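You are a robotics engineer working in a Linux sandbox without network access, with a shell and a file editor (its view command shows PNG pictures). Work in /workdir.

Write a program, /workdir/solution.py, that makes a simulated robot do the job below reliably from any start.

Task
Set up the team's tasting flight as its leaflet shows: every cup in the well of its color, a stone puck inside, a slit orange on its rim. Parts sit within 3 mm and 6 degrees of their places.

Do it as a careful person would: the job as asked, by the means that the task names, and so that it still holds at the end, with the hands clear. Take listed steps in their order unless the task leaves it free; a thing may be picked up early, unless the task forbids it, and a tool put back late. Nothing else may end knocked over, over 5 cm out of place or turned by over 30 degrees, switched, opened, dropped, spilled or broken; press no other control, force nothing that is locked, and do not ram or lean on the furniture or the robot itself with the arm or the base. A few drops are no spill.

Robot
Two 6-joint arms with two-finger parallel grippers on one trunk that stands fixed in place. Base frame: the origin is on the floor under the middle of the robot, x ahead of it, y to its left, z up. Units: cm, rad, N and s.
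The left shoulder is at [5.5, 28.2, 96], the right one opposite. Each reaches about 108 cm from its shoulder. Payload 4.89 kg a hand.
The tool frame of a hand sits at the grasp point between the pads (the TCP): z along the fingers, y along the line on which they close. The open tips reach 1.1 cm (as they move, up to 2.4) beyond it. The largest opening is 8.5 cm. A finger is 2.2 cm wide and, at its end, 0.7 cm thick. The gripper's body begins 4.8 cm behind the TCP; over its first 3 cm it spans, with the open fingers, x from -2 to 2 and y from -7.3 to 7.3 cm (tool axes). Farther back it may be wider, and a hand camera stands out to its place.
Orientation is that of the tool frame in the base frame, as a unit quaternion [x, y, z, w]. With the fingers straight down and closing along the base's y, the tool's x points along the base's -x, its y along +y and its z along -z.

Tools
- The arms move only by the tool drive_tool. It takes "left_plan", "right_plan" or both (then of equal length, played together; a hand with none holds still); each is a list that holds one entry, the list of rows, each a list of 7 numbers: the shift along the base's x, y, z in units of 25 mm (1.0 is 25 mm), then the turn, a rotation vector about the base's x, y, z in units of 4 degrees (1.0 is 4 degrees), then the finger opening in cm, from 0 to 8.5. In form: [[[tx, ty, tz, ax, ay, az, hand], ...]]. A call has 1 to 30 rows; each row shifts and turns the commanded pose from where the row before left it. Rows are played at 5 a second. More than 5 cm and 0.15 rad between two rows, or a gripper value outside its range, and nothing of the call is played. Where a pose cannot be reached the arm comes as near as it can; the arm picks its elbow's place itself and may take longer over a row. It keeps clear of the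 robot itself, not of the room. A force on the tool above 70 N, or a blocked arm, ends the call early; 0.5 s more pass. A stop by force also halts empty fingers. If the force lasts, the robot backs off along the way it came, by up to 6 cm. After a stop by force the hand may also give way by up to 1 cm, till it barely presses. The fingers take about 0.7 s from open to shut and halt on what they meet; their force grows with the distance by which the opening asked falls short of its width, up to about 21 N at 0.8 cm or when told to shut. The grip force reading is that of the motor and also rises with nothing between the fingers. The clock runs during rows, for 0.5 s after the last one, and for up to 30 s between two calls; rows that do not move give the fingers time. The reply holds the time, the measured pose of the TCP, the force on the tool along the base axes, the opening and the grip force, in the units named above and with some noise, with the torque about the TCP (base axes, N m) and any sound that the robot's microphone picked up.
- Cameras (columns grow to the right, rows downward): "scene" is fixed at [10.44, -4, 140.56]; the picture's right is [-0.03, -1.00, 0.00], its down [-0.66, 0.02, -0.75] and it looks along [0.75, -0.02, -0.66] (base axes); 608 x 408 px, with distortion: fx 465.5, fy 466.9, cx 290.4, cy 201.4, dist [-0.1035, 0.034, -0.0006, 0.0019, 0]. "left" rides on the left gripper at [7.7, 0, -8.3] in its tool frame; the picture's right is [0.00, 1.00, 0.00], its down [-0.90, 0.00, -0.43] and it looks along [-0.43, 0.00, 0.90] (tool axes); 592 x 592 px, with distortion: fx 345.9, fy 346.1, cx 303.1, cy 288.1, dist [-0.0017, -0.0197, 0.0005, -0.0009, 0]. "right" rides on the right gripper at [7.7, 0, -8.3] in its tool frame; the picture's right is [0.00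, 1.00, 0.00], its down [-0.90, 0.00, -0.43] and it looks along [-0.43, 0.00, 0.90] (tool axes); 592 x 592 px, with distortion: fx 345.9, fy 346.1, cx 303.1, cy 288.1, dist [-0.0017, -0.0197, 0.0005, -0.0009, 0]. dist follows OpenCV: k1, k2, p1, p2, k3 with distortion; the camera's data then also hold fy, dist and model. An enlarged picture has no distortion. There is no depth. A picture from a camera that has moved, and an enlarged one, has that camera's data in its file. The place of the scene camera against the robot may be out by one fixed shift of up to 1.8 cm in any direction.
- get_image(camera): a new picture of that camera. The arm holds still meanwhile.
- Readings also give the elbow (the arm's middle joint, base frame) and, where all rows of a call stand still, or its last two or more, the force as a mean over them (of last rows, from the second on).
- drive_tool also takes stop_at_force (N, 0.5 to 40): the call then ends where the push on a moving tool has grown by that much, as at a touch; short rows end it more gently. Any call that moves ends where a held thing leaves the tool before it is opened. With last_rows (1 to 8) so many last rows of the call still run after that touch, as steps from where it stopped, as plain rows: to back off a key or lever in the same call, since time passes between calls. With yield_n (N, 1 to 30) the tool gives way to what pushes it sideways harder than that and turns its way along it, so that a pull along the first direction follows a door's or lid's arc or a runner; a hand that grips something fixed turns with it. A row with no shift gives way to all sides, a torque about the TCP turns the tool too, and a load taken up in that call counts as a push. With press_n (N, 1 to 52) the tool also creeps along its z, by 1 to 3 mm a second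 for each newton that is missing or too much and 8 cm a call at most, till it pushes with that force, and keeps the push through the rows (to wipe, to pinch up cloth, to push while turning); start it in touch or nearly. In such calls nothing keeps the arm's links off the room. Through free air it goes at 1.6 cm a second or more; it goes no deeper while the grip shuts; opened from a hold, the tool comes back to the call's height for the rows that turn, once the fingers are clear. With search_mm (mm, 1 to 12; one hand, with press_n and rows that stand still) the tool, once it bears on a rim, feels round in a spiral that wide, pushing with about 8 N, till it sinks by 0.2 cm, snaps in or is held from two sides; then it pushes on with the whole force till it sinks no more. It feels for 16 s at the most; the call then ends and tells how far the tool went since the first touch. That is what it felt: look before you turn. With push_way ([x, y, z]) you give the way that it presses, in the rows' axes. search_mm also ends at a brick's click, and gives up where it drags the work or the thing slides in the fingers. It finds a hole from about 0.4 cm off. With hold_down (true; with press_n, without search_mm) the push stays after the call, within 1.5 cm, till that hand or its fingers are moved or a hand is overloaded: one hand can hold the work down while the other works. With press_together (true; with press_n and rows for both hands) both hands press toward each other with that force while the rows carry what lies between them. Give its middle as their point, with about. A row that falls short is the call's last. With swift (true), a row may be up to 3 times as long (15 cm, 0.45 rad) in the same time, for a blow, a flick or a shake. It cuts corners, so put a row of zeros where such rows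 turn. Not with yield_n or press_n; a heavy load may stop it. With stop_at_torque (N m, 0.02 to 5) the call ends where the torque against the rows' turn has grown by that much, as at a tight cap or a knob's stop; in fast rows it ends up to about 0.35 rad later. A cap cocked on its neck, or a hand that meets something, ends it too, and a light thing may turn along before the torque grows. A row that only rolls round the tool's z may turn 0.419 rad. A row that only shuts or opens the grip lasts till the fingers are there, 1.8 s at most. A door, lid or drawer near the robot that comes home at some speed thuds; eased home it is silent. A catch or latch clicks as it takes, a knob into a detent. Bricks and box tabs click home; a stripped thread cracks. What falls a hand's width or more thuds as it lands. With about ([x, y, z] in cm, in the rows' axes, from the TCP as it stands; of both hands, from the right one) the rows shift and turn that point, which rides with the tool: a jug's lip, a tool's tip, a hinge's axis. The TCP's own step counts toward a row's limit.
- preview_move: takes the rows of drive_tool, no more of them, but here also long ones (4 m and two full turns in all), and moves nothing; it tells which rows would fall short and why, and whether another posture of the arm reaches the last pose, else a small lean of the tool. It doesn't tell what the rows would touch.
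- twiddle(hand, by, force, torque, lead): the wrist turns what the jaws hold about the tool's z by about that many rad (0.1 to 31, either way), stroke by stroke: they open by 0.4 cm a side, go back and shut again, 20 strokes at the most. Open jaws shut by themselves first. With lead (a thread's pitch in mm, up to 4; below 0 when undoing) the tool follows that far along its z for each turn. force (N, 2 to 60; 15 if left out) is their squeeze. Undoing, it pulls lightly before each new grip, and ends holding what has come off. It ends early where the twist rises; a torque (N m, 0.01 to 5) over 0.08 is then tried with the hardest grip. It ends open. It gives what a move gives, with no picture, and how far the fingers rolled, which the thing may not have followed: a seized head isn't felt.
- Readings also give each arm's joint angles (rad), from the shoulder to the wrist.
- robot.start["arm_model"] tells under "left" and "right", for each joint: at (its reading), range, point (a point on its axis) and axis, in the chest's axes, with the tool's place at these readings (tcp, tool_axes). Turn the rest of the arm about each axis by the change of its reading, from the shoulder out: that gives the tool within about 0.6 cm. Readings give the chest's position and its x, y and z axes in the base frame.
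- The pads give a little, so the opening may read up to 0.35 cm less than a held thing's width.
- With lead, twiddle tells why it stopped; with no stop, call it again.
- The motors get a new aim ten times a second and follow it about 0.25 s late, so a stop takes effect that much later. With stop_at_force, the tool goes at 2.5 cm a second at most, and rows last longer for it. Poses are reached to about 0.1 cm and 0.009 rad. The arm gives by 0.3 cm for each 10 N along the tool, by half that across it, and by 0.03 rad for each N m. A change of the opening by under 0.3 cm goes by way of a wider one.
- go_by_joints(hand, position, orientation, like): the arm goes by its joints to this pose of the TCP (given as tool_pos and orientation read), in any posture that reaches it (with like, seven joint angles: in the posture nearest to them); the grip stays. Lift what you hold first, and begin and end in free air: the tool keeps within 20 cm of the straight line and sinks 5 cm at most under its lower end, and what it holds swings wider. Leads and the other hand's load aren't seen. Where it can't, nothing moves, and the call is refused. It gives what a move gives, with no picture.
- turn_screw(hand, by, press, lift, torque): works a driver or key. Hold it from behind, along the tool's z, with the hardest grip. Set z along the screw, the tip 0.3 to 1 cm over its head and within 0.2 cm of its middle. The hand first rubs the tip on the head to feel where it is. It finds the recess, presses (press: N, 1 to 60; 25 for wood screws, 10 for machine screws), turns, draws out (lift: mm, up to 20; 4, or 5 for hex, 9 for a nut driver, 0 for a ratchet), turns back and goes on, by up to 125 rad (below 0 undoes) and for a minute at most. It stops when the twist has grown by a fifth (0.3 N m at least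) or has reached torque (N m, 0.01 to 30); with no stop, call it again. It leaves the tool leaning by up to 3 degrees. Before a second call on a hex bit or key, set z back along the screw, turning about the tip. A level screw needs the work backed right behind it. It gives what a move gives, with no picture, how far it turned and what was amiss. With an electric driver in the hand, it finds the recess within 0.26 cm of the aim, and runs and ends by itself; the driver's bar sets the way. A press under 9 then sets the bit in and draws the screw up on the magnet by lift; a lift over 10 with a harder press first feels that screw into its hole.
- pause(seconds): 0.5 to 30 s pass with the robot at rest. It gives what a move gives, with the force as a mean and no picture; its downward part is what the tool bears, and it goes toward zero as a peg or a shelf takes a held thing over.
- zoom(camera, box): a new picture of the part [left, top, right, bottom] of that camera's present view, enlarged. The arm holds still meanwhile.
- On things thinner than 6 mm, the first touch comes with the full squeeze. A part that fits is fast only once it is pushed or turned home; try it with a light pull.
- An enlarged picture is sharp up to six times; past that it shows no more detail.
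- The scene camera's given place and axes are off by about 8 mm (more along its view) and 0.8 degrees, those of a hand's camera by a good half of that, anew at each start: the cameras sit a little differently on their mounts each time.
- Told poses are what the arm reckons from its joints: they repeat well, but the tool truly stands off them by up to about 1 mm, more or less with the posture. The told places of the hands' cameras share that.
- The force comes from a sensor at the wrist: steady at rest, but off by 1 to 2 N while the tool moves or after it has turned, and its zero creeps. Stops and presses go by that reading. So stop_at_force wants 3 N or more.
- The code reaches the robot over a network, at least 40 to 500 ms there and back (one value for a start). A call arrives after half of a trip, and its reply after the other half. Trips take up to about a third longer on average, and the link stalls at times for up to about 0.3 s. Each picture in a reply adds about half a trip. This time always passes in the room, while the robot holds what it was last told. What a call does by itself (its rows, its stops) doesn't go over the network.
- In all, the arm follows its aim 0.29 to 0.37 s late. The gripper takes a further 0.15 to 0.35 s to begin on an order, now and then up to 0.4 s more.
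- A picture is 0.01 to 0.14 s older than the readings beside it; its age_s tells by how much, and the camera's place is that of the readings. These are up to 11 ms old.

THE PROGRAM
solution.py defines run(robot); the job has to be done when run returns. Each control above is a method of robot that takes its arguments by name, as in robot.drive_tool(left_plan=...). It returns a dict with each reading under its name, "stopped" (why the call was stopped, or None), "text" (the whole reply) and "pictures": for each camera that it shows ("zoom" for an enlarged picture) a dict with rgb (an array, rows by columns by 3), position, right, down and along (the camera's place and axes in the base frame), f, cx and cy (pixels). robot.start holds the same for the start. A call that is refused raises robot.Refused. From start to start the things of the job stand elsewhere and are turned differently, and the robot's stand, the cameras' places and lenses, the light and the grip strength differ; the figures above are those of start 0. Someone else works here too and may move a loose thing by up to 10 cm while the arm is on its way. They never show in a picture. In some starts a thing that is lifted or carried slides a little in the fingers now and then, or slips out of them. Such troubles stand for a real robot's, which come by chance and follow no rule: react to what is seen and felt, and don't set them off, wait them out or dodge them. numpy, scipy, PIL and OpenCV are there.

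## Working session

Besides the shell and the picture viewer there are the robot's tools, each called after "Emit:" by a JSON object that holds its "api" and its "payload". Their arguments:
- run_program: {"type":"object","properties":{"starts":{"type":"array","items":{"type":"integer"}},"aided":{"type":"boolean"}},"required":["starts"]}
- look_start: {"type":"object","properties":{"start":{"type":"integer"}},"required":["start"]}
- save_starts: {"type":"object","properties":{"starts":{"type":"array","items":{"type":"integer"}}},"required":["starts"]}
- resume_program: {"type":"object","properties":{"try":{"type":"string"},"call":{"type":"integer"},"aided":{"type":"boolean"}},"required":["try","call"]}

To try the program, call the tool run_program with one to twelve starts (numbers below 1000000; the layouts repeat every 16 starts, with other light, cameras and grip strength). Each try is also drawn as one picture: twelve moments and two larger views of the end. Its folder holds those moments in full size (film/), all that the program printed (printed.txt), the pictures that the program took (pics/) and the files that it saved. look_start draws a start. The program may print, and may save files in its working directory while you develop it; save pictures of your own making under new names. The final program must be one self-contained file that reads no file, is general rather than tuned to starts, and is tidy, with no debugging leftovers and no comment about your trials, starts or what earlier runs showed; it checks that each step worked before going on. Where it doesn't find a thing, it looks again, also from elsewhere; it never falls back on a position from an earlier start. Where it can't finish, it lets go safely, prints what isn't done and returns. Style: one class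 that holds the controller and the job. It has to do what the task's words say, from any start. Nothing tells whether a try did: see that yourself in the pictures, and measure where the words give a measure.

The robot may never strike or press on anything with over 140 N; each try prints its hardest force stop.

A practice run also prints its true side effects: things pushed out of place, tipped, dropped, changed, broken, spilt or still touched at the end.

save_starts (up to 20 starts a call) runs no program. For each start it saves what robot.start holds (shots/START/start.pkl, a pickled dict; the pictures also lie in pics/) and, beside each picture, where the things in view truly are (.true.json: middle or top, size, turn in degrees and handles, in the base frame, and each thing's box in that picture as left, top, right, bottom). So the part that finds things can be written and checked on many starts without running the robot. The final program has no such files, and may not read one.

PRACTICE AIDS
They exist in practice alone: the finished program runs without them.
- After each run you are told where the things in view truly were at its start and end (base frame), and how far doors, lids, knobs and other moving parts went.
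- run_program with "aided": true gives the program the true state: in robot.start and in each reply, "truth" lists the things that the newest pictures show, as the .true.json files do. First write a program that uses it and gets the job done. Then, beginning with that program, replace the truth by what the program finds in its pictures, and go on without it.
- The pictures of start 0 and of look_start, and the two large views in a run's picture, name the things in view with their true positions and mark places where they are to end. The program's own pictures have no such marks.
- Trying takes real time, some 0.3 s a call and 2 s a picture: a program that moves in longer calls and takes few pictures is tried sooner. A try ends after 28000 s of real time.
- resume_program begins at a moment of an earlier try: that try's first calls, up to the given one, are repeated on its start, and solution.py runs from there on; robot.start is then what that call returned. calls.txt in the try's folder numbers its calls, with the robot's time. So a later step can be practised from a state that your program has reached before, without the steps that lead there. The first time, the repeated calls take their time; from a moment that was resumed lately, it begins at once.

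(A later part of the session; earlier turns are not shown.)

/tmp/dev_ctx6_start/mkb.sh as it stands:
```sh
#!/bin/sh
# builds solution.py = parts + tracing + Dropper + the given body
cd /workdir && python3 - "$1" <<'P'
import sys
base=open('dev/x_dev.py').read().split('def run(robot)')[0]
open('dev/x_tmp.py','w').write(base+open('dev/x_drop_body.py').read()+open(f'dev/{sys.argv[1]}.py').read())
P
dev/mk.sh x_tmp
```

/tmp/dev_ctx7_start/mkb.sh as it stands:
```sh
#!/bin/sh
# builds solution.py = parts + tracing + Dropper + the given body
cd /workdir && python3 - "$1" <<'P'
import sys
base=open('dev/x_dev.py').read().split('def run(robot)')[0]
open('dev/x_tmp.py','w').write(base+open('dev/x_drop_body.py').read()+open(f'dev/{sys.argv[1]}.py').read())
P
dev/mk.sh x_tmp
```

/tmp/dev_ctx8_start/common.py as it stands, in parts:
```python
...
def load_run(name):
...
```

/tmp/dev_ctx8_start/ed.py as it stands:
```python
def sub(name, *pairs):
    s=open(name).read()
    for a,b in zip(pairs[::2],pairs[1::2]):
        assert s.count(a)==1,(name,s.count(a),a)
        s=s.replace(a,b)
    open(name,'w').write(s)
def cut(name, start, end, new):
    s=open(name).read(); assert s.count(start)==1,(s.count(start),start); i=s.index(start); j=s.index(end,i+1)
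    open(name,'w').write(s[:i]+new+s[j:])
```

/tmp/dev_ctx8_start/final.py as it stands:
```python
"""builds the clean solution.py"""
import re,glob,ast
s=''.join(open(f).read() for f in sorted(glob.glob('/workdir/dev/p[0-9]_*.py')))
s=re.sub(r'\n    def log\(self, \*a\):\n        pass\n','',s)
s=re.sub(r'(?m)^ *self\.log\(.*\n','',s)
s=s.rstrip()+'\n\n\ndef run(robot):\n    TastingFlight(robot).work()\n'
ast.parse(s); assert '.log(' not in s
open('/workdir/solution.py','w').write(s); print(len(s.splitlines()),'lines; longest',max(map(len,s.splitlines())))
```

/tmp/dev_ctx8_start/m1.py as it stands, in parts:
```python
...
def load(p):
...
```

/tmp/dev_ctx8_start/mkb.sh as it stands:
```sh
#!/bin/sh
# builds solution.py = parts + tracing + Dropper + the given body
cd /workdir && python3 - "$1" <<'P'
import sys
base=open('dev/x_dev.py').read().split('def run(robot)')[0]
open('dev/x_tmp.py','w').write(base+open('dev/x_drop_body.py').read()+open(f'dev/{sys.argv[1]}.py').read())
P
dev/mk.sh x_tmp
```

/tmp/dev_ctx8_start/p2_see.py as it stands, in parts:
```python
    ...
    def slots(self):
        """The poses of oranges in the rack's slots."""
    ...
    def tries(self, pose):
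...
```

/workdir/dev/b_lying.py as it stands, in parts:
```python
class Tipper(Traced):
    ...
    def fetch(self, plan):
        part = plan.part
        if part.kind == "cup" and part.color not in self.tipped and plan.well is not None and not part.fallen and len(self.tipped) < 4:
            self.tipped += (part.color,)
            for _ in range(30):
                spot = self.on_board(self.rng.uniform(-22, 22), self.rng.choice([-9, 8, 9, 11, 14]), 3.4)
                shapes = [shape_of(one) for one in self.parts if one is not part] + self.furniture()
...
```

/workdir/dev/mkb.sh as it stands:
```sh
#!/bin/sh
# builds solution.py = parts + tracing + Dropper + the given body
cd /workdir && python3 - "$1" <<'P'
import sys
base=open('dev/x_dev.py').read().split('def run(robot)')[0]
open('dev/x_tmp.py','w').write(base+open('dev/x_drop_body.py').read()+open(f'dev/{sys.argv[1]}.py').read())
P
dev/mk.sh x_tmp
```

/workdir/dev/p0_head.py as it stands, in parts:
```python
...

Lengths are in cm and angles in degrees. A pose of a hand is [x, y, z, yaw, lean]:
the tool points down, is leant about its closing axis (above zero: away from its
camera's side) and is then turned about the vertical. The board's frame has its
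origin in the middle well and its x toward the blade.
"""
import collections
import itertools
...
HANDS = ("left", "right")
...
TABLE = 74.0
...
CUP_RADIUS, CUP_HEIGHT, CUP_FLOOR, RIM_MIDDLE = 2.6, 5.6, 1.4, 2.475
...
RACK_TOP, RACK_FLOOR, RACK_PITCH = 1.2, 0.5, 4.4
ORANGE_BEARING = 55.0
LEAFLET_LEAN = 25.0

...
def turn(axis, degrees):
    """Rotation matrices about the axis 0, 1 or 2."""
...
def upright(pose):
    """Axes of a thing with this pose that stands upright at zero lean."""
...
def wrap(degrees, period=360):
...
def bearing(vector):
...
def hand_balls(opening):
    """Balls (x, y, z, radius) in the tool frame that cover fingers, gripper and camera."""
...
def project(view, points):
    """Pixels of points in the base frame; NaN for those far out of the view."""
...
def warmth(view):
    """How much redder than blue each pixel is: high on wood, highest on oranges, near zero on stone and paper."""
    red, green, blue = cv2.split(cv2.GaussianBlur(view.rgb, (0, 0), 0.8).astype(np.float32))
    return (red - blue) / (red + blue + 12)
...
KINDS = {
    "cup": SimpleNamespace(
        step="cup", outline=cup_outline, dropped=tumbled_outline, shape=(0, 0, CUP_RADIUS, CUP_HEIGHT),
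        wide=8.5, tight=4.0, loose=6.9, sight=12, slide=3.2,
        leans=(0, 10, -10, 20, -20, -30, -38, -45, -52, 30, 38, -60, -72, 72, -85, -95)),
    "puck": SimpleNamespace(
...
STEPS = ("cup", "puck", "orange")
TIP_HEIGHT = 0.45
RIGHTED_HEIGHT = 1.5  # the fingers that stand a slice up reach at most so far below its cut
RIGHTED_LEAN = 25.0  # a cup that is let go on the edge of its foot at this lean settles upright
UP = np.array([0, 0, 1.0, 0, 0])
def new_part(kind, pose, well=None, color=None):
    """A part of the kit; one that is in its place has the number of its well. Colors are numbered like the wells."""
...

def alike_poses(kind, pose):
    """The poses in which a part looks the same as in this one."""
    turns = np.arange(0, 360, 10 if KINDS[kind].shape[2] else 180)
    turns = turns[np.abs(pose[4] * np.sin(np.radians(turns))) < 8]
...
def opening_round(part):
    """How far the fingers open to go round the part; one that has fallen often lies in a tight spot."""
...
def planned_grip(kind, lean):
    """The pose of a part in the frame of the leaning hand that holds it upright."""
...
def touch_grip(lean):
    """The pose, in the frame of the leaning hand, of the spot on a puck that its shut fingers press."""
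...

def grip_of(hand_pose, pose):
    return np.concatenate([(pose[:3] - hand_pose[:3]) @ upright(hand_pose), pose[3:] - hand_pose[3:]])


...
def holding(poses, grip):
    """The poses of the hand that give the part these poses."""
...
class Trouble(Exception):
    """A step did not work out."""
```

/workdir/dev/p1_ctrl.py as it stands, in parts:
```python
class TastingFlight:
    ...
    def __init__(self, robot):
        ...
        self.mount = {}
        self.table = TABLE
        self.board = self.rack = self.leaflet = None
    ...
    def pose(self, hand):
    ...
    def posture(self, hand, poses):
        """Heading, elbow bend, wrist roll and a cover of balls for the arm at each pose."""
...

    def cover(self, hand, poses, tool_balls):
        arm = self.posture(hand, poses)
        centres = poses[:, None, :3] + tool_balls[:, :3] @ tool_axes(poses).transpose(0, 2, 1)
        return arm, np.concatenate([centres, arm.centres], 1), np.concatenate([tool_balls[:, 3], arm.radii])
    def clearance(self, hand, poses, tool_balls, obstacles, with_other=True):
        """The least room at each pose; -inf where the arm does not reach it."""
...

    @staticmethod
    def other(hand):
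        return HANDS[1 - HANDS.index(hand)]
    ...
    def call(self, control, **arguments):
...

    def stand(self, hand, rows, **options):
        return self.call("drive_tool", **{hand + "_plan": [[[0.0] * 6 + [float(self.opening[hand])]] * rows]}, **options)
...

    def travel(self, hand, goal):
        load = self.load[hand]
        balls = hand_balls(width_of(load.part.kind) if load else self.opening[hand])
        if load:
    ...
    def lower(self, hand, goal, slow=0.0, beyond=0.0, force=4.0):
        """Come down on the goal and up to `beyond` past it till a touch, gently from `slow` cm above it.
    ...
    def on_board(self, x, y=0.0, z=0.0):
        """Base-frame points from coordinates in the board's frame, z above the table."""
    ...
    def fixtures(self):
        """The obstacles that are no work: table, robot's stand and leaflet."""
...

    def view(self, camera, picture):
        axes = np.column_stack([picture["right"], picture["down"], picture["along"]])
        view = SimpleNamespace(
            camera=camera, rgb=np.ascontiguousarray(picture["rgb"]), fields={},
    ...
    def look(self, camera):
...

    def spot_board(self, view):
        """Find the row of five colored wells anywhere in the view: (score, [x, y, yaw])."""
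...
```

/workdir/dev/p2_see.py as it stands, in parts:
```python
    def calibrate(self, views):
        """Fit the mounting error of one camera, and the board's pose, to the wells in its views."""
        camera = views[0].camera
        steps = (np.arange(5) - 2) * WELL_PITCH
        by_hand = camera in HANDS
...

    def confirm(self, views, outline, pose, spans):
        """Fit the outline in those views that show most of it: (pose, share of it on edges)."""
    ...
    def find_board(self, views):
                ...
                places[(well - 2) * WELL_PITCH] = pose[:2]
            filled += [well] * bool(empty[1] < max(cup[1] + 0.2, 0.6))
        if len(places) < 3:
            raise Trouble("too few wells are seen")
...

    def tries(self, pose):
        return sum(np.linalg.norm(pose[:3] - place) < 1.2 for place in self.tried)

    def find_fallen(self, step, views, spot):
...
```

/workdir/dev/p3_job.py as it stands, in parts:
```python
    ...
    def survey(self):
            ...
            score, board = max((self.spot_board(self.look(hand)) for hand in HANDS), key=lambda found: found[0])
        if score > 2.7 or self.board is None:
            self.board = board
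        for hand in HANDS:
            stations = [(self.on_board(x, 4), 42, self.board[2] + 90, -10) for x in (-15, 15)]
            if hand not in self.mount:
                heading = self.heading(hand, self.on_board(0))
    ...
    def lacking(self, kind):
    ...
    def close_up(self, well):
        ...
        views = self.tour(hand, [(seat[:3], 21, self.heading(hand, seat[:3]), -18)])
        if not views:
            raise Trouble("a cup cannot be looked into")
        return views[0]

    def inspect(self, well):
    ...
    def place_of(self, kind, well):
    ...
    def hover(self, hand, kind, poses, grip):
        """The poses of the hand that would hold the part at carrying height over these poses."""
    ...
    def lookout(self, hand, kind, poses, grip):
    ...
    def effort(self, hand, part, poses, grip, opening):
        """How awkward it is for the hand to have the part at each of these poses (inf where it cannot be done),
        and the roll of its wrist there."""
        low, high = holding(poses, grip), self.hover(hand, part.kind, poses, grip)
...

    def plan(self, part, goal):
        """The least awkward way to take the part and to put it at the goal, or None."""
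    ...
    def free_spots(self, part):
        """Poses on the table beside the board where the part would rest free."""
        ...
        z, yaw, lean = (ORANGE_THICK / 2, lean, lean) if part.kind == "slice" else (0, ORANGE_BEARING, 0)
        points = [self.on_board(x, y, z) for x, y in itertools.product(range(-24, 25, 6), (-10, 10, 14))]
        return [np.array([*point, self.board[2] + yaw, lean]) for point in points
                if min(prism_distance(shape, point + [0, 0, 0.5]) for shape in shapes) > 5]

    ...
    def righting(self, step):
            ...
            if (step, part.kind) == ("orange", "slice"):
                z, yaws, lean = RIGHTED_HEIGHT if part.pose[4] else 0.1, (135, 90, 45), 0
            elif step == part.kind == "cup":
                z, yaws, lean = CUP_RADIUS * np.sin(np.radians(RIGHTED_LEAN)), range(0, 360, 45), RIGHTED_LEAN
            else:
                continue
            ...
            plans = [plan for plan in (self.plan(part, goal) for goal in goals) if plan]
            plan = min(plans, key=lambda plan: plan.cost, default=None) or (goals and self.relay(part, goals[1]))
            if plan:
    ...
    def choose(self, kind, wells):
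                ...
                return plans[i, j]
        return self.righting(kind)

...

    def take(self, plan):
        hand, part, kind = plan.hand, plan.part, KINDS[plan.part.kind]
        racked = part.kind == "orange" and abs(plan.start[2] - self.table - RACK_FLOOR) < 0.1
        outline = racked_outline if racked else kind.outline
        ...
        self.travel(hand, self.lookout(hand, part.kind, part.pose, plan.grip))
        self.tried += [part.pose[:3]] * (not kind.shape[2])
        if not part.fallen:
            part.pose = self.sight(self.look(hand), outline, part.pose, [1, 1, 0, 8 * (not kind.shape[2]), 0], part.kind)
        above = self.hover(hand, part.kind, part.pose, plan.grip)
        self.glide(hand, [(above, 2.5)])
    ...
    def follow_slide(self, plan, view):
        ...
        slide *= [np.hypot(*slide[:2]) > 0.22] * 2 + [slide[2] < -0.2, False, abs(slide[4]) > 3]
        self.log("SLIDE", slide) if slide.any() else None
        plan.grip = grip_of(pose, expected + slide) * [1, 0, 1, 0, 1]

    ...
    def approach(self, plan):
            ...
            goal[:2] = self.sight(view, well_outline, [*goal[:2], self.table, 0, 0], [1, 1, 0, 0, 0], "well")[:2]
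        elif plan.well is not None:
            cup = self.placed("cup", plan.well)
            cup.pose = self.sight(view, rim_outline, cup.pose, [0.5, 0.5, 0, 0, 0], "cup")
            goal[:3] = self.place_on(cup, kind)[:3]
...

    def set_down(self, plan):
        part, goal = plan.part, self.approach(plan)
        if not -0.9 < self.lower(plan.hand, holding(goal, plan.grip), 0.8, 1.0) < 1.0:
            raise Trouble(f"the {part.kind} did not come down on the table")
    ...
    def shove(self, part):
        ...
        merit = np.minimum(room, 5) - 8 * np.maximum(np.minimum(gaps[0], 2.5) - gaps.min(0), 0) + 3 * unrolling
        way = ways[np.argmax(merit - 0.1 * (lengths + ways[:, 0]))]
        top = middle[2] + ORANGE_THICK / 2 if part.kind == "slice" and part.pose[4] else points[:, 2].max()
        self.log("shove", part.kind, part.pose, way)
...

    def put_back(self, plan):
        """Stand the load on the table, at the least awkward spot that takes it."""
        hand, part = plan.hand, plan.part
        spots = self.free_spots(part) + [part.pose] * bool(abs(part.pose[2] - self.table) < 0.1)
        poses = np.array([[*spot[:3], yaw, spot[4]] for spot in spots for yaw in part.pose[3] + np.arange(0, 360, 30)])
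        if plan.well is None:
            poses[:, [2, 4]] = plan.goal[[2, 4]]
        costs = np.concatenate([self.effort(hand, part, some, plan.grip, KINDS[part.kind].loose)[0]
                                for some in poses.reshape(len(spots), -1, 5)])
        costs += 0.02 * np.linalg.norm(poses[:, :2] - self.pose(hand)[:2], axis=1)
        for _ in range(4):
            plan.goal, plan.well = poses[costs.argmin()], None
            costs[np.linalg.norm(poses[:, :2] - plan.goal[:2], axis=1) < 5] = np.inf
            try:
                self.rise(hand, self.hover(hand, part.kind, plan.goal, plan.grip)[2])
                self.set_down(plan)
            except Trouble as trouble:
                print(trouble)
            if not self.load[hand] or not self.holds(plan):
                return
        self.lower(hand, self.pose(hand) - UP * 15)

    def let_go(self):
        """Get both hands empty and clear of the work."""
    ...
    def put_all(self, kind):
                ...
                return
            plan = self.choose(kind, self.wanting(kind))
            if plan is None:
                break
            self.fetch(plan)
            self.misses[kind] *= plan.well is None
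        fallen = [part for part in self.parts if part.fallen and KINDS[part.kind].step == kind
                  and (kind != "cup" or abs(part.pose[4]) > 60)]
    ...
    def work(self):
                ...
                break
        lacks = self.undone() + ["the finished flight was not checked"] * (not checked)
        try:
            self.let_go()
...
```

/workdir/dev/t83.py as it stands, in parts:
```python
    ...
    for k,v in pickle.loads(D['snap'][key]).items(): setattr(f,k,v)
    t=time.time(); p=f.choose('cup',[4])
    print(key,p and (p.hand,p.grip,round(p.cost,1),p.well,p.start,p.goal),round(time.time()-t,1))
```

```bash
cd /workdir/dev; cat > t85.py <<'E'
exec(open('t84.py').read().split("        p=f.righting('cup')")[0]+'''        starts=alike_poses('cup',pose); best=(-99,)
        ok=False
        for lean in KINDS['cup'].leans:
          for hand in HANDS:
            grip=planned_grip('cup',lean); low=holding(starts,grip)
            if np.isfinite(f.effort(hand,cup,starts,grip,6.5)[0]).any(): ok=ok or (hand,lean)
            names=[p.kind+str(p.well) for p in f.parts if p is not cup]+['tray','handle','blade','rack','stand','pole','leaflet']
            hi=f.hover(hand,'cup',starts,grip); lo=f.lookout(hand,'cup',starts,grip)
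            for k in range(len(low)):
                if abs(low[k,4])>45: continue
                cl=[f.clearance(hand,np.array([low[k],hi[k],lo[k]]),hand_balls(6.5),[x],False) for x in shapes]
                i=int(np.argmin([c.min() for c in cl]))
                best=max(best,(round(float(cl[i].min()),1),names[i],hand,lean,int(cl[i].argmin())))
        out.append((n,np.round(b,1).tolist(),round(wrap(yaw-f.board[2])),ok,best))
    return out
''')
if __name__=='__main__':
    R=sum(Pool(2).map(work,range(20),1),[])
    bad=[(0, [2.0, 8.0], -118), (1, [-3.7, 11.0], -168), (3, [-18.5, 8.5], -129), (4, [13.9, 11.9], 178), (4, [20.6, 7.3], -96), (6, [-7.5, 8.4], 180), (7, [19.1, 10.7], 126), (8, [-5.2, 8.8], 179), (9, [-10.2, 9.7], -35), (9, [19.9, 11.2], 16), (9, [9.9, 8.0], -48), (12, [20.5, 7.8], 113), (13, [-18.4, 10.9], -136), (14, [2.3, 10.6], -57), (14, [11.3, 8.6], -132), (15, [-12.9, 9.3], -20), (16, [-3.3, 6.8], 170), (19, [10.5, 10.8], -121), (19, [20.0, 11.6], -158)]
    for r in R:
        if r[:3] in bad: print(r)
E
time python3 t85.py
```

```text
(0, [2.0, 8.0], -118, ('right', -95), (1.6, 'cupNone', 'right', -95, 0))
(1, [-3.7, 11.0], -168, False, (-1.0, 'cupNone', 'right', -95, 0))
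(3, [-18.5, 8.5], -129, False, (0.1, 'cupNone', 'right', -95, 0))
(4, [13.9, 11.9], 178, False, (-99,))
(4, [20.6, 7.3], -96, False, (-99,))
(6, [-7.5, 8.4], 180, False, (-0.3, 'cupNone', 'right', -95, 0))
(7, [19.1, 10.7], 126, False, (-99,))
(8, [-5.2, 8.8], 179, False, (0.2, 'cupNone', 'right', -95, 0))
(9, [-10.2, 9.7], -35, False, (-0.8, 'cupNone', 'right', -95, 0))
(9, [19.9, 11.2], 16, False, (-99,))
(9, [9.9, 8.0], -48, False, (-99,))
(12, [20.5, 7.8], 113, False, (-0.6, 'cup4', 'right', 72, 0))
(13, [-18.4, 10.9], -136, False, (-0.8, 'cupNone', 'right', 72, 0))
(14, [2.3, 10.6], -57, False, (-0.6, 'cupNone', 'left', 72, 0))
(14, [11.3, 8.6], -132, False, (-99,))
(15, [-12.9, 9.3], -20, False, (-1.5, 'cupNone', 'left', -95, 0))
(16, [-3.3, 6.8], 170, False, (-0.2, 'cup2', 'right', -95, 0))
(19, [10.5, 10.8], -121, False, (-99,))
(19, [20.0, 11.6], -158, False, (-99,))
real	0m8.044s
user	0m15.470s
sys	0m0.122s
```

```bash
cd /workdir/dev; python3 - <<'E'
from ed import *
sub('p0_head.py','RIGHTED_LEAN = 25.0','RIGHTED_LEAN = 30.0')
sub('p3_job.py',
'''            elif step == part.kind == "cup":
                z, yaws, lean = CUP_RADIUS * np.sin(np.radians(RIGHTED_LEAN)), range(0, 360, 45), RIGHTED_LEAN
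''','''            elif step == part.kind == "cup" and abs(part.pose[4]) > 8:
                lean = RIGHTED_LEAN * (abs(part.pose[4]) > 45)
                z, yaws = CUP_RADIUS * np.sin(np.radians(lean)), range(0, 360, 45 if lean else 360)
''',
'''(goals and self.relay(part, goals[1]))''','''(goals and self.relay(part, goals[0]))''',
'''(135, 90, 45), 0''','''(90, 135, 45), 0''',
'return self.righting(kind)','return self.righting(kind) if kind == "orange" else None',
'''            plan = self.choose(kind, self.wanting(kind))
''','''            plan = kind == "cup" and self.righting(kind) or self.choose(kind, self.wanting(kind))
''',
'''        way = ways[np.argmax(merit - 0.1 * (lengths + ways[:, 0]))]
''','''        merit -= 0.1 * (lengths + ways[:, 0])
        way = ways[max(np.argsort(-merit)[:24], key=lambda k: merit[k] + 4 * self.graspable(part, ways[k]))]
''',
'''    def plan(self, part, goal):''','''    def graspable(self, part, shift):
        """Whether a hand could take the part if it were shifted so."""
        poses, opening = alike_poses(part.kind, part.pose + [*shift, 0, 0]), opening_round(part)
        return any(np.isfinite(self.effort(hand, part, poses, planned_grip(part.kind, lean), opening)[0]).any()
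                   for lean, hand in itertools.product(KINDS[part.kind].leans, HANDS))

    def plan(self, part, goal):''')
E
cat > t86.py <<'E'
exec(open('t84.py').read().split("        p=f.righting('cup')")[0]+'''        log=[]
        f.parts=[p for p in f.parts if p.kind!='cup' or p is cup]+[new_part('cup',f.place_of('cup',w),w,w) for w in range(5) if w!=cup.color]
        def stroke(part,spots,way,force):
            poses=np.array([[*spot,y,0] for spot in spots for y in range(0,360,10)],float)
            c=min(f.effort(h,part,poses,touch_grip(l),0.0)[0].min() for l in KINDS['puck'].leans for h in HANDS)
            if not np.isfinite(c): raise Trouble()
            part.pose=part.pose+[*way,0,0]; log.append((round(np.linalg.norm(way)),round(wrap(bearing(way)-part.pose[3],180))))
        f.stroke=stroke; p=None
        try:
            for k in range(5):
                p=f.graspable(cup,[0,0,0]) and f.righting('cup')
                if p: break
                f.shove(cup)
        except Trouble: log.append('unreach')
        out.append((n,np.round(b,1).tolist(),round(wrap(yaw-f.board[2])),bool(p),log))
    return out
''')
if __name__=='__main__':
    R=sum(Pool(2).map(work,range(20),1),[])
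    print(sum(bool(r[3]) for r in R),'of',len(R))
    for r in R:
        if r[4]: print(r)
E
time python3 t86.py
```

```text
55 of 60
(0, [2.0, 8.0], -118, False, [(4, -32), (4, -32), (4, -2), (4, -2), (4, -2)])
(4, [13.9, 11.9], 178, True, [(7, 17), (4, 2)])
(4, [20.6, 7.3], -96, False, [(4, 6), (4, 6), (10, -39), (4, 6), (4, -24)])
(7, [19.1, 10.7], 126, True, [(4, 9), (4, -6), (10, 54)])
(7, [-1.5, 8.0], 145, True, [(4, 5)])
(9, [19.9, 11.2], 16, True, [(4, -1)])
(9, [9.9, 8.0], -48, True, [(4, 3)])
(12, [21.4, 7.4], 110, True, [(4, 10)])
(12, [20.5, 7.8], 113, True, [(4, 7)])
(14, [11.3, 8.6], -132, False, [(4, -48), (4, -48), (4, -3), (4, -3), (4, -3)])
(16, [-3.3, 6.8], 170, True, [(7, -5), (4, 10)])
(19, [10.5, 10.8], -121, False, [(10, -44), (4, 31), (4, 1), (4, 1), (4, 1)])
(19, [20.0, 11.6], -158, False, [(4, 8), (4, -7), (4, -22), (10, -22), (4, -22)])
real	3m1.229s
user	5m26.069s
sys	0m0.135s
```

```bash
cd /workdir/dev; cat > t87.py <<'E'
from common import *
D=load_run('030_start138'); f=D['f']; f.state.update(D['start'])
f.__dict__.update(pickle.loads(D['snap'][sorted(D['snap'])[1]]))
cup=[p for p in f.parts if p.kind=='cup'][0]
spots = sorted(f.free_spots(cup), key=lambda spot: np.linalg.norm(spot[:2] - f.on_board(6, -20)[:2]))
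print([((s[:3]-f.on_board(0))@turn(2,f.board[2]))[:2].round() for s in spots])
for lean in (-72,72,-85,-95):
  grip=planned_grip('cup',lean)
  for s in spots[:5]:
    goals=np.vstack([alike_poses('cup',np.array([*s[:2],75.3,y,30])) for y in range(0,360,45)])
    c=f.effort('right',cup,goals,grip,6.9)[0]
    low=holding(goals,grip)
    print(lean,np.isfinite(c).sum(),c.min().round(1),f.clearance('right',low,hand_balls(6.9),f.fixtures()[:1],False).max().round(1),end=' | ')
  print()
E
python3 t87.py
```

```text
[array([-18.,  10.])]
-72 3 1.4 4.2 | 
72 4 1.4 4.2 | 
-85 2 3.9 3.9 | 
-95 0 inf -1.3 | 
```

```bash
cd /workdir/dev; python3 - <<'E'
from ed import *
sub('p0_head.py','-72, 72, -85, -95','-72, 72, -82, -90')
sub('p3_job.py','range(-24, 25, 6), (-10, 10, 14)','range(-24, 25, 4), (-10, 10, 14)','for shape in shapes) > 5]','for shape in shapes) > 4.6]')
E
time python3 t86.py; awk 'length>120{print FILENAME": "FNR": "length}' p?_*.py; python3 --version; python3 -m pyflakes --version
```

```text
58 of 60
(0, [2.0, 8.0], -118, True, [(4, -47)])
(4, [13.9, 11.9], 178, True, [(10, 17)])
(4, [20.6, 7.3], -96, False, [(4, 6), (4, 6), (4, -9), (4, 6), (4, -9)])
(7, [19.1, 10.7], 126, True, [(4, 9), (4, -6), (10, 54)])
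(8, [-16.8, 8.4], 148, True, [(4, 3)])
(9, [19.9, 11.2], 16, True, [(4, -1)])
(9, [9.9, 8.0], -48, True, [(4, 3)])
(12, [21.4, 7.4], 110, True, [(4, 10)])
(12, [20.5, 7.8], 113, True, [(4, 7)])
(14, [11.3, 8.6], -132, True, [(4, -48)])
(16, [-3.3, 6.8], 170, True, [(4, -20)])
(19, [10.5, 10.8], -121, True, [(4, -29), (7, -59)])
(19, [20.0, 11.6], -158, False, [(4, 8), (4, -7), (4, -22), (4, -22), (4, -22)])
p0_head.py: 311: 121
p1_ctrl.py: 149: 121
p2_see.py: 60: 121
p2_see.py: 190: 122
p3_job.py: 37: 121
p3_job.py: 116: 122
p3_job.py: 293: 121
p3_job.py: 429: 121
p3_job.py: 432: 121
p3_job.py: 437: 121
Python 3.13.15
real	1m42.230s
user	3m11.876s
sys	0m0.100s
python3.13: No module named pyflakes
```

```bash
cd /workdir/dev; cp -r /workdir/dev /tmp/dev_ctx8_b; sed -i '/^        self.table = TABLE$/d' p1_ctrl.py; sed -i 's/self\.table/TABLE/g' p?_*.py; grep -l "\.table" b_*.py x_dev.py x_drop_body.py common.py; python3 final.py; python3 - <<'E'
import ast,re,collections
s=open('/workdir/solution.py').read(); t=ast.parse(s)
names=collections.Counter(re.findall(r'[A-Za-z_]\w*',s))
for n in ast.walk(t):
    if isinstance(n,(ast.FunctionDef,ast.ClassDef)) and names[n.name]<2: print('unused',n.name)
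    if isinstance(n,ast.FunctionDef):
        st={x.id for x in ast.walk(n) if isinstance(x,ast.Name) and isinstance(x.ctx,ast.Store)}|{a.arg for a in n.args.args}
        ld={x.id for x in ast.walk(n) if isinstance(x,ast.Name) and isinstance(x.ctx,ast.Load)}
        if st-ld-{'_'}: print(n.name,st-ld-{'_'})
for n in t.body:
    if isinstance(n,ast.Assign):
        for x in ast.walk(n.targets[0]):
            if isinstance(x,ast.Name) and names[x.id]<2: print('unused',x.id)
print([ (i+1,len(l)) for i,l in enumerate(s.split('\n')) if len(l)>120])
E
awk 'length>120{print FILENAME": "FNR": "$0}' p?_*.py
```

```text
1677 lines; longest 122
scan_outline {'score'}
warmth {'green'}
unused run
unused __init__
spot_board {'self'}
confirm {'self'}
[(311, 121), (682, 121), (935, 121), (1060, 122), (1116, 121), (1192, 122), (1369, 121), (1500, 121), (1503, 121), (1508, 121)]
p0_head.py: 311:     start, end = (project(view, pose[:3] + (lines[:, :3] + step * lines[:, 3:]) @ upright(pose).T) for step in (0, 0.05))
p1_ctrl.py: 148:         return self.call("drive_tool", **{hand + "_plan": [[[0.0] * 6 + [float(self.opening[hand])]] * rows]}, **options)
p2_see.py: 60:         """Refine the board's pose on its wells and on the cups in them. Returns the wells that are not plainly empty."""
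p2_see.py: 190:                 found.append(((score + share) / 2, new_part(name, pose, color=votes.argmax() if name == "cup" else None)))
p3_job.py: 37:                 stations += [(self.on_board(0), 26, heading + roll, lean) for roll, lean in ((80, 0), (0, 15), (-80, 0))]
p3_job.py: 116:         self.parts += [new_part("orange", slot) for slot in self.slots() if not self.tries(slot)][:self.lacking("orange")]
p3_job.py: 293:             part.pose = self.sight(self.look(hand), outline, part.pose, [1, 1, 0, 8 * (not kind.shape[2]), 0], part.kind)
p3_job.py: 429:         self.stroke(part, [[*middle[:2], top] + way / np.linalg.norm(way) * ahead for ahead in (0, 0.8)], way, force=6.0)
p3_job.py: 432:         """Press the shut fingers on one of these spots of the part, draw them along the way, and look at the outcome."""
p3_job.py: 437:             costs += 0.01 * np.linalg.norm(here[:3] - spots[0]) + 0.002 * abs(roll - self.posture(hand, here[None]).roll)
```

```bash
cd /workdir/dev; python3 - <<'E'
from ed import *
sub('p0_head.py',
'''Lengths are in cm and angles in degrees.''','''The job goes in rounds. Each round surveys the table with the three cameras, by fitting
the outlines of the kit to the edges in the pictures, and then builds what is lacking.
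Each step is checked by sight or touch; where one fails, the next round begins.

Lengths are in cm and angles in degrees.''',
''' A pose of a hand is [x, y, z, yaw, lean]:
the tool points down, is leant about its closing axis (above zero: away from its
camera's side) and is then turned about the vertical. The board's frame has its
origin in the middle well and its x toward the blade.
''',''' A pose of a hand is [x, y, z, yaw, lean]:
the tool points down, is leant about its closing axis (above zero: away from its
camera's side) and is then turned about the vertical. A part's pose is that of the
middle of its foot, in the same form; a grip is a part's pose relative to the hand's.
The board's frame has its origin in the middle well and its x toward the blade.
''',
'''ORANGE_BEARING = 55.0
''','''ORANGE_BEARING = 55.0  # where on the rim the leaflet shows the oranges, from the board's x
''',
'''    start, end = (project(view, pose[:3] + (lines[:, :3] + step * lines[:, 3:]) @ upright(pose).T) for step in (0, 0.05))
''','''    start, end = (project(view, pose[:3] + (lines[:, :3] + step * lines[:, 3:]) @ upright(pose).T)
                  for step in (0, 0.05))
''',
'''    red, green, blue = cv2''','''    red, _, blue = cv2''',
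'''TIP_HEIGHT = 0.45
''','''TIP_HEIGHT = 0.45  # of the finger tips over the foot of a held puck
''',
'''def alike_poses(kind, pose):
    """The poses in which a part looks the same as in this one."""
    turns = np.arange(0, 360, 10 if KINDS[kind].shape[2] else 180)''','''def is_round(kind):
    return KINDS[kind].shape[2] > 0


def alike_poses(kind, pose):
    """The poses in which a part looks the same as in this one."""
    turns = np.arange(0, 360, 10 if is_round(kind) else 180)''',
'''def grip_of(hand_pose, pose):
''','''def grip_of(hand_pose, pose):
    """The pose of a part in the frame of the hand."""
''')
sub('p1_ctrl.py',
'''        return self.call("drive_tool", **{hand + "_plan": [[[0.0] * 6 + [float(self.opening[hand])]] * rows]}, **options)
''','''        still = [0.0] * 6 + [float(self.opening[hand])]
        return self.call("drive_tool", **{hand + "_plan": [[still] * rows]})
''',
'def stand(self, hand, rows, **options):','def stand(self, hand, rows):',
'''    def cover(self, hand, poses, tool_balls):
''','''    def cover(self, hand, poses, tool_balls):
        """The arm's posture at each pose, and the centres and radii of the balls that cover hand and arm."""
''',
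'''    def travel(self, hand, goal):
''','''    def travel(self, hand, goal):
        """Bring the hand and its load to the goal, above everything on the table."""
''',
'''    def view(self, camera, picture):
''','''    def view(self, camera, picture):
        """A picture with its camera's corrected data and a mask of the pixels that show the room."""
''',
'''    def spot_board(self, view):''','''    @staticmethod
    def spot_board(view):''')
sub('p2_see.py',
'''        """Refine the board's pose on its wells and on the cups in them. Returns the wells that are not plainly empty."""''',
'''        """Refine the board's pose on its wells and the cups in them. Returns the wells that are not plainly empty."""''',
'''            filled += [well] * bool(empty[1] < max(cup[1] + 0.2, 0.6))
''','''            if empty[1] < max(cup[1] + 0.2, 0.6):
                filled.append(well)
''',
'''    def confirm(self, views, outline, pose, spans):''','''    @staticmethod
    def confirm(views, outline, pose, spans):''',
'''                found.append(((score + share) / 2, new_part(name, pose, color=votes.argmax() if name == "cup" else None)))
''','''                color = votes.argmax() if name == "cup" else None
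                found.append(((score + share) / 2, new_part(name, pose, color=color)))
''',
'''    def tries(self, pose):
''','''    def tries(self, pose):
        """How often a hand has gone for an orange at this place."""
''',
'''        views = [view for view in views]
''' if False else '''        camera = views[0].camera
''','''        if not views:
            raise Trouble("no camera can be brought over the board")
        camera = views[0].camera
''')
sub('p3_job.py',
'''                stations += [(self.on_board(0), 26, heading + roll, lean) for roll, lean in ((80, 0), (0, 15), (-80, 0))]
''','''                stations += [(self.on_board(0), 26, heading + roll, lean)
                             for roll, lean in ((80, 0), (0, 15), (-80, 0))]
''',
'''        self.parts += [new_part("orange", slot) for slot in self.slots() if not self.tries(slot)][:self.lacking("orange")]
''','''        untouched = [slot for slot in self.slots() if not self.tries(slot)]
        self.parts += [new_part("orange", slot) for slot in untouched[:self.lacking("orange")]]
''',
'''        self.tried += [part.pose[:3]] * (not kind.shape[2])
        if not part.fallen:
            part.pose = self.sight(self.look(hand), outline, part.pose, [1, 1, 0, 8 * (not kind.shape[2]), 0], part.kind)
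''','''        if kind.step == "orange":
            self.tried.append(part.pose[:3])
        if not part.fallen:
            spans = [1, 1, 0, 0 if is_round(part.kind) else 8, 0]
            part.pose = self.sight(self.look(hand), outline, part.pose, spans, part.kind)
''',
'''    def take(self, plan):
''','''    def take(self, plan):
        """Sight the part from above and again between the fingers, grip it and lift it."""
''',
'''    def set_down(self, plan):
''','''    def set_down(self, plan):
        """Put the load on the table, where one that is being righted settles upright."""
''',
'''        self.stroke(part, [[*middle[:2], top] + way / np.linalg.norm(way) * ahead for ahead in (0, 0.8)], way, force=6.0)
''','''        spots = [[*middle[:2], top] + way / np.linalg.norm(way) * ahead for ahead in (0, 0.8)]
        self.stroke(part, spots, way, force=6.0)
''',
'''        """Press the shut fingers on one of these spots of the part, draw them along the way, and look at the outcome."""''',
'''        """Press the shut fingers on one of these spots of the part, draw them along the way, and look again."""''',
'''            costs += 0.01 * np.linalg.norm(here[:3] - spots[0]) + 0.002 * abs(roll - self.posture(hand, here[None]).roll)
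''','''            costs += 0.01 * np.linalg.norm(here[:3] - spots[0])
            costs += 0.002 * abs(roll - self.posture(hand, here[None]).roll)
''',
'''            self.misses[kind] *= plan.well is None
''','''            if plan.well is not None:
                self.misses[kind] = 0
''',
'''        if score > 2.7 or self.board is None:
            self.board = board
''','''        if score > 2.7 or self.board is None:
            self.board = board
        if self.board is None:
            raise Trouble("the board is not seen")
''',
'''        lacks = self.undone() + ["the finished flight was not checked"] * (not checked)
''','''        lacks = self.undone() + ([] if checked else ["the finished flight was not checked"])
''',
'''        """How awkward it is for the hand to have the part at each of these poses (inf where it cannot be done),
        and the roll of its wrist there."""''','''        """How awkward it is for the hand to have the part at each pose (inf: impossible), and its wrist's roll."""''',
'''        self.log("SLIDE", slide) if slide.any() else None
''','''        self.log("SLIDE" if slide.any() else "leaflet", slide)
''')
cut('p3_job.py','    def put_back(self, plan):','    def let_go','''    def put_back(self, plan):
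        """Stand the load on the table, at the least awkward spot that takes it."""
        hand, part, options = plan.hand, plan.part, []
        for spot in self.free_spots(part) + ([part.pose] if abs(part.pose[2] - TABLE) < 0.1 else []):
            z, lean = (plan.goal if plan.well is None else spot)[[2, 4]]
            poses = np.array([[*spot[:2], z, part.pose[3] + yaw, lean] for yaw in range(0, 360, 30)])
            costs = self.effort(hand, part, poses, plan.grip, KINDS[part.kind].loose)[0]
            if np.isfinite(costs.min()):
                distance = np.linalg.norm(spot[:2] - self.pose(hand)[:2])
                options.append((costs.min() + 0.02 * distance, poses[costs.argmin()]))
        for _, goal in sorted(options, key=lambda option: option[0])[:4]:
            plan.goal, plan.well = goal, None
            try:
                self.rise(hand, self.hover(hand, part.kind, plan.goal, plan.grip)[2])
                self.set_down(plan)
            except Trouble as trouble:
                print(trouble)
            if not self.load[hand] or not self.holds(plan):
                return
        self.lower(hand, self.pose(hand) - UP * 15)

''')
E
grep -n "stand(" p?_*.py x_drop_body.py; python3 final.py; grep -n "if value < 0.08" -A5 ../solution.py | head; python3 t83.py
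```

```text
p1_ctrl.py:148:    def stand(self, hand, rows):
p1_ctrl.py:155:        self.stand(hand, rows)
p3_job.py:369:        free, aim = np.array(self.stand(hand, 2)[hand + "_force"]), goal.copy()
p3_job.py:456:        self.stand(hand, 3)
p3_job.py:526:                gap = self.stand(hand, 2)[hand + "_finger_gap"]
1708 lines; longest 120
1012:            if value < 0.08:
1013-                break
1014-            pose, share = self.confirm(views, cup_outline, [*self.map_point(row, column), 0, 0], [2, 2, 0, 0, 0])
1015-            if share > 0.6 and all(np.linalg.norm(pose - other) > 4 for other in poses):
1016-                poses, scores = poses + [pose], np.vstack([scores, share * self.color_votes(views, pose)[colors]])
1017-        return [new_part("cup", poses[i], color=colors[j])
172 None 2.9
224 None 2.8
276 None 2.9
328 None 2.9
380 None 2.9
```

```bash
cd /workdir; sed -i 's/and len(self.tipped) < 4:/and not self.tipped and len(self.wanting("cup")) <= 2:/; s/\[-9, 8, 9, 11, 14\]/[-8, 7, 7.5, 8, 9]/' dev/b_lying.py; sed -i "s/p=f.choose('cup',\[4\])/p=f.righting('cup')/" dev/t83.py; (cd dev; python3 t83.py | cut -c1-200 | head -2); sh dev/mkb.sh b_lying
```

```text
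172 ('left', array([ -4.09,   0.  ,  -2.74,   0.  , -72.  ]), np.float64(1.6), None, array([ 79.22,  -5.45,  76.6 , 240.31, -90.  ]), array([ 80.56,  -9.87,  75.3 , 304.98, -29.54])) 3.1
224 ('left', array([ -4.09,   0.  ,  -2.74,   0.  , -72.  ]), np.float64(1.4), None, array([ 81.08,  -2.34,  76.6 , 240.94, -90.  ]), array([ 77.74,  -7.06,  75.3 , 269.92, -30.  ])) 3.3
1878 solution.py
```

Emit:
{"api": "run_program", "payload": {"starts": [151,152,153,175], "aided": true}}

```text
start 151: the program ran to its end; ended at 488 s after 198 calls; force stops 0; side effects: none; picture: runs/032_start151/film.png
truly, at the start (base frame, cm): red tasting cup middle [90.5, -2.5, 76.8], turned 128.0 degrees; chilling stone puck middle [52.9, 20.6, 74.8], turned 19.0 degrees; orange half-wheel middle [80.2, -31.5, 75.9], turned 44.0 degrees; yellow tasting cup middle [50.7, -0.6, 76.8], turned -22.0 degrees; chilling stone puck middle [50.1, 15.6, 74.8], turned -146.0 degrees; orange half-wheel middle [83.3, -34.6, 75.9], turned 44.0 degrees; green tasting cup middle [97.2, -5.9, 76.8], turned 48.0 degrees; chilling stone puck middle [64.9, -14.0, 74.8], turned -76.0 degrees; orange half-wheel middle [86.3, -37.8, 75.9], turned 44.0 degrees; pink tasting cup middle [76.0, 9.4, 76.8], turned -59.0 degrees; chilling stone puck middle [45.5, 5.9, 74.8], turned -6.0 degrees; orange half-wheel middle [89.4, -41.0, 75.9], turned 44.0 degrees; blue tasting cup middle [84.5, 5.0, 76.8], turned 19.0 degrees; chilling stone puck middle [69.5, -19.0, 74.8], turned -171.0 degrees; orange half-wheel middle [92.4, -44.1, 75.9], turned 44.0 degrees; hockey stick serving board middle [77.7, -9.7, 74.9], turned -45.0 degrees
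truly, at the end (base frame, cm): red tasting cup middle [62.4, 1.3, 77.7], turned 129.0 degrees; chilling stone puck middle [52.9, 20.6, 74.8], turned 19.0 degrees; orange half-wheel middle [80.2, -31.5, 75.9], turned 44.0 degrees; yellow tasting cup middle [68.3, -4.7, 77.7], turned 19.0 degrees; chilling stone puck middle [50.1, 15.6, 74.8], turned -146.0 degrees; orange half-wheel middle [83.3, -34.6, 75.9], turned 44.0 degrees; green tasting cup middle [74.3, -10.6, 77.7], turned 48.0 degrees; chilling stone puck middle [64.9, -14.0, 74.8], turned -76.0 degrees; orange half-wheel middle [86.3, -37.8, 75.9], turned 44.0 degrees; pink tasting cup middle [80.2, -16.5, 77.7], turned -79.0 degrees; chilling stone puck middle [45.5, 5.9, 74.8], turned -6.0 degrees; orange half-wheel middle [89.4, -41.0, 75.9], turned 44.0 degrees; blue tasting cup middle [86.2, -22.5, 77.7], turned -1.0 degrees; chilling stone puck middle [69.5, -19.0, 74.8], turned -171.0 degrees; orange half-wheel middle [92.4, -44.1, 75.9], turned 44.0 degrees
tipped; looking again
The tasting flight is set up.
calls 198 time 488.0

start 152: the program ran to its end; ended at 519 s after 205 calls; force stops 0; side effects: none; picture: runs/032_start152/film.png
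truly, at the start (base frame, cm): red tasting cup middle [88.6, -6.0, 76.8], turned -17.0 degrees; chilling stone puck middle [45.9, -6.3, 74.8], turned -24.0 degrees; orange half-wheel middle [77.6, -29.7, 75.9], turned 44.0 degrees; yellow tasting cup middle [67.4, -17.9, 76.8], turned -24.0 degrees; chilling stone puck middle [74.4, 27.5, 74.8], turned -174.0 degrees; orange half-wheel middle [80.7, -32.8, 75.9], turned 44.0 degrees; green tasting cup middle [104.0, -18.4, 76.8], turned 136.0 degrees; chilling stone puck middle [45.2, 7.3, 74.8], turned -116.0 degrees; orange half-wheel middle [83.8, -36.0, 75.9], turned 44.0 degrees; pink tasting cup middle [75.6, 7.7, 76.8], turned -44.0 degrees; chilling stone puck middle [56.5, -11.9, 74.8], turned 115.0 degrees; orange half-wheel middle [86.8, -39.2, 75.9], turned 44.0 degrees; blue tasting cup middle [84.5, 1.5, 76.8], turned -53.0 degrees; chilling stone puck middle [62.8, -23.4, 74.8], turned 123.0 degrees; orange half-wheel middle [89.9, -42.3, 75.9], turned 44.0 degrees; tasting flight leaflet middle [98.5, 15.2, 87.3], turned -50.0 degrees
truly, at the end (base frame, cm): red tasting cup middle [62.3, 1.3, 77.7], turned -7.0 degrees; chilling stone puck middle [45.9, -6.3, 74.8], turned -24.0 degrees; orange half-wheel middle [77.6, -29.7, 75.9], turned 44.0 degrees; yellow tasting cup middle [68.4, -4.7, 77.7], turned -125.0 degrees; chilling stone puck middle [74.4, 27.5, 74.8], turned -174.0 degrees; orange half-wheel middle [80.7, -32.8, 75.9], turned 44.0 degrees; green tasting cup middle [74.3, -10.6, 77.7], turned 148.0 degrees; chilling stone puck middle [45.2, 7.3, 74.8], turned -116.0 degrees; orange half-wheel middle [83.8, -36.0, 75.9], turned 44.0 degrees; pink tasting cup middle [80.2,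 -16.5, 77.7], turned -55.0 degrees; chilling stone puck middle [56.5, -11.9, 74.8], turned 115.0 degrees; orange half-wheel middle [86.8, -39.2, 75.9], turned 44.0 degrees; blue tasting cup middle [86.2, -22.5, 77.7], turned -73.0 degrees; chilling stone puck middle [62.8, -23.4, 74.8], turned 123.0 degrees; orange half-wheel middle [89.9, -42.3, 75.9], turned 44.0 degrees
tipped; looking again
The tasting flight is set up.
calls 205 time 519.2

start 153: the program ran to its end; ended at 315 s after 152 calls; force stops 0; side effects: none; picture: runs/032_start153/film.png
truly, at the start (base frame, cm): red tasting cup middle [86.9, -10.1, 76.8], turned -52.0 degrees; chilling stone puck middle [73.1, 10.3, 74.8], turned 153.0 degrees; orange half-wheel middle [71.0, -32.2, 75.9], turned 47.0 degrees; yellow tasting cup middle [68.8, 18.7, 76.8], turned 60.0 degrees; chilling stone puck middle [66.0, -28.3, 74.8], turned -136.0 degrees; orange half-wheel middle [74.2, -35.2, 75.9], turned 47.0 degrees; green tasting cup middle [96.6, -17.3, 76.8], turned -64.0 degrees; chilling stone puck middle [40.6, -2.6, 74.8], turned 37.0 degrees; orange half-wheel middle [77.4, -38.2, 75.9], turned 47.0 degrees; pink tasting cup middle [71.4, 2.1, 76.8], turned -45.0 degrees; chilling stone puck middle [52.0, -8.3, 74.8], turned -34.0 degrees; orange half-wheel middle [80.7, -41.2, 75.9], turned 47.0 degrees; blue tasting cup middle [80.7, -1.8, 76.8], turned -60.0 degrees; chilling stone puck middle [56.0, -12.4, 74.8], turned -30.0 degrees; orange half-wheel middle [83.9, -44.2, 75.9], turned 47.0 degrees; hockey stick serving board middle [74.2, -13.2, 74.9], turned -45.0 degrees
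truly, at the end (base frame, cm): red tasting cup middle [58.9, -2.3, 77.7], turned -32.0 degrees; chilling stone puck middle [73.1, 10.3, 74.8], turned 153.0 degrees; orange half-wheel middle [71.0, -32.2, 75.9], turned 47.0 degrees; yellow tasting cup middle [64.8, -8.2, 77.7], turned 40.0 degrees; chilling stone puck middle [66.0, -28.3, 74.8], turned -136.0 degrees; orange half-wheel middle [74.2, -35.2, 75.9], turned 47.0 degrees; green tasting cup middle [70.7, -14.2, 77.7], turned -64.0 degrees; chilling stone puck middle [40.6, -2.6, 74.8], turned 37.0 degrees; orange half-wheel middle [77.4, -38.2, 75.9], turned 47.0 degrees; pink tasting cup middle [76.6, -20.1, 77.7], turned -65.0 degrees; chilling stone puck middle [52.0, -8.3, 74.8], turned -34.0 degrees; orange half-wheel middle [80.7, -41.2, 75.9], turned 47.0 degrees; blue tasting cup middle [82.5, -26.0, 77.7], turned -71.0 degrees; chilling stone puck middle [56.0, -12.4, 74.8], turned -30.0 degrees; orange half-wheel middle [83.9, -44.2, 75.9], turned 47.0 degrees
the hand met something over the cup; looking again
The tasting flight is set up.
calls 152 time 315.2

start 175: the program ran to its end; ended at 491 s after 192 calls; force stops 0; side effects: none; picture: runs/032_start175/film.png
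truly, at the start (base frame, cm): red tasting cup middle [75.6, 60.9, 76.8], turned -17.0 degrees; chilling stone puck middle [55.5, 31.8, 74.8], turned 29.0 degrees; orange half-wheel middle [79.9, 33.9, 75.9], turned 81.0 degrees; yellow tasting cup middle [28.8, 31.8, 76.8], turned -30.0 degrees; chilling stone puck middle [42.5, 36.2, 74.8], turned -123.0 degrees; orange half-wheel middle [84.3, 33.2, 75.9], turned 81.0 degrees; green tasting cup middle [87.8, 61.3, 76.8], turned 9.0 degrees; chilling stone puck middle [69.4, 30.4, 74.8], turned 29.0 degrees; orange half-wheel middle [88.6, 32.5, 75.9], turned 81.0 degrees; pink tasting cup middle [51.5, 60.5, 76.8], turned 8.0 degrees; chilling stone puck middle [43.1, 30.3, 74.8], turned -58.0 degrees; orange half-wheel middle [93.0, 31.8, 75.9], turned 81.0 degrees; blue tasting cup middle [65.3, 61.8, 76.8], turned 46.0 degrees; chilling stone puck middle [63.5, 34.4, 74.8], turned 15.0 degrees; orange half-wheel middle [97.3, 31.1, 75.9], turned 81.0 degrees; hockey stick serving board middle [66.8, 48.1, 74.9], turned 0.0 degrees
truly, at the end (base frame, cm): red tasting cup middle [48.3, 45.0, 77.7], turned -17.0 degrees; chilling stone puck middle [55.5, 31.8, 74.8], turned 29.0 degrees; orange half-wheel middle [79.9, 33.9, 75.9], turned 81.0 degrees; yellow tasting cup middle [56.5, 45.0, 77.7], turned -21.0 degrees; chilling stone puck middle [42.5, 36.2, 74.8], turned -123.0 degrees; orange half-wheel middle [84.3, 33.2, 75.9], turned 81.0 degrees; green tasting cup middle [65.0, 45.1, 77.7], turned 171.0 degrees; chilling stone puck middle [69.4, 30.3, 74.8], turned 29.0 degrees; orange half-wheel middle [88.6, 32.5, 75.9], turned 81.0 degrees; pink tasting cup middle [73.4, 44.9, 77.7], turned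 -12.0 degrees; chilling stone puck middle [43.1, 30.3, 74.8], turned -58.0 degrees; orange half-wheel middle [93.0, 31.8, 75.9], turned 81.0 degrees; blue tasting cup middle [81.8, 45.0, 77.7], turned 26.0 degrees; chilling stone puck middle [63.5, 34.4, 74.8], turned 15.0 degrees; orange half-wheel middle [97.3, 31.1, 75.9], turned 81.0 degrees; hockey stick serving board middle [66.8, 48.1, 74.9], turned 0.0 degrees
tipped; looking again
The tasting flight is set up.
calls 192 time 491.0
```

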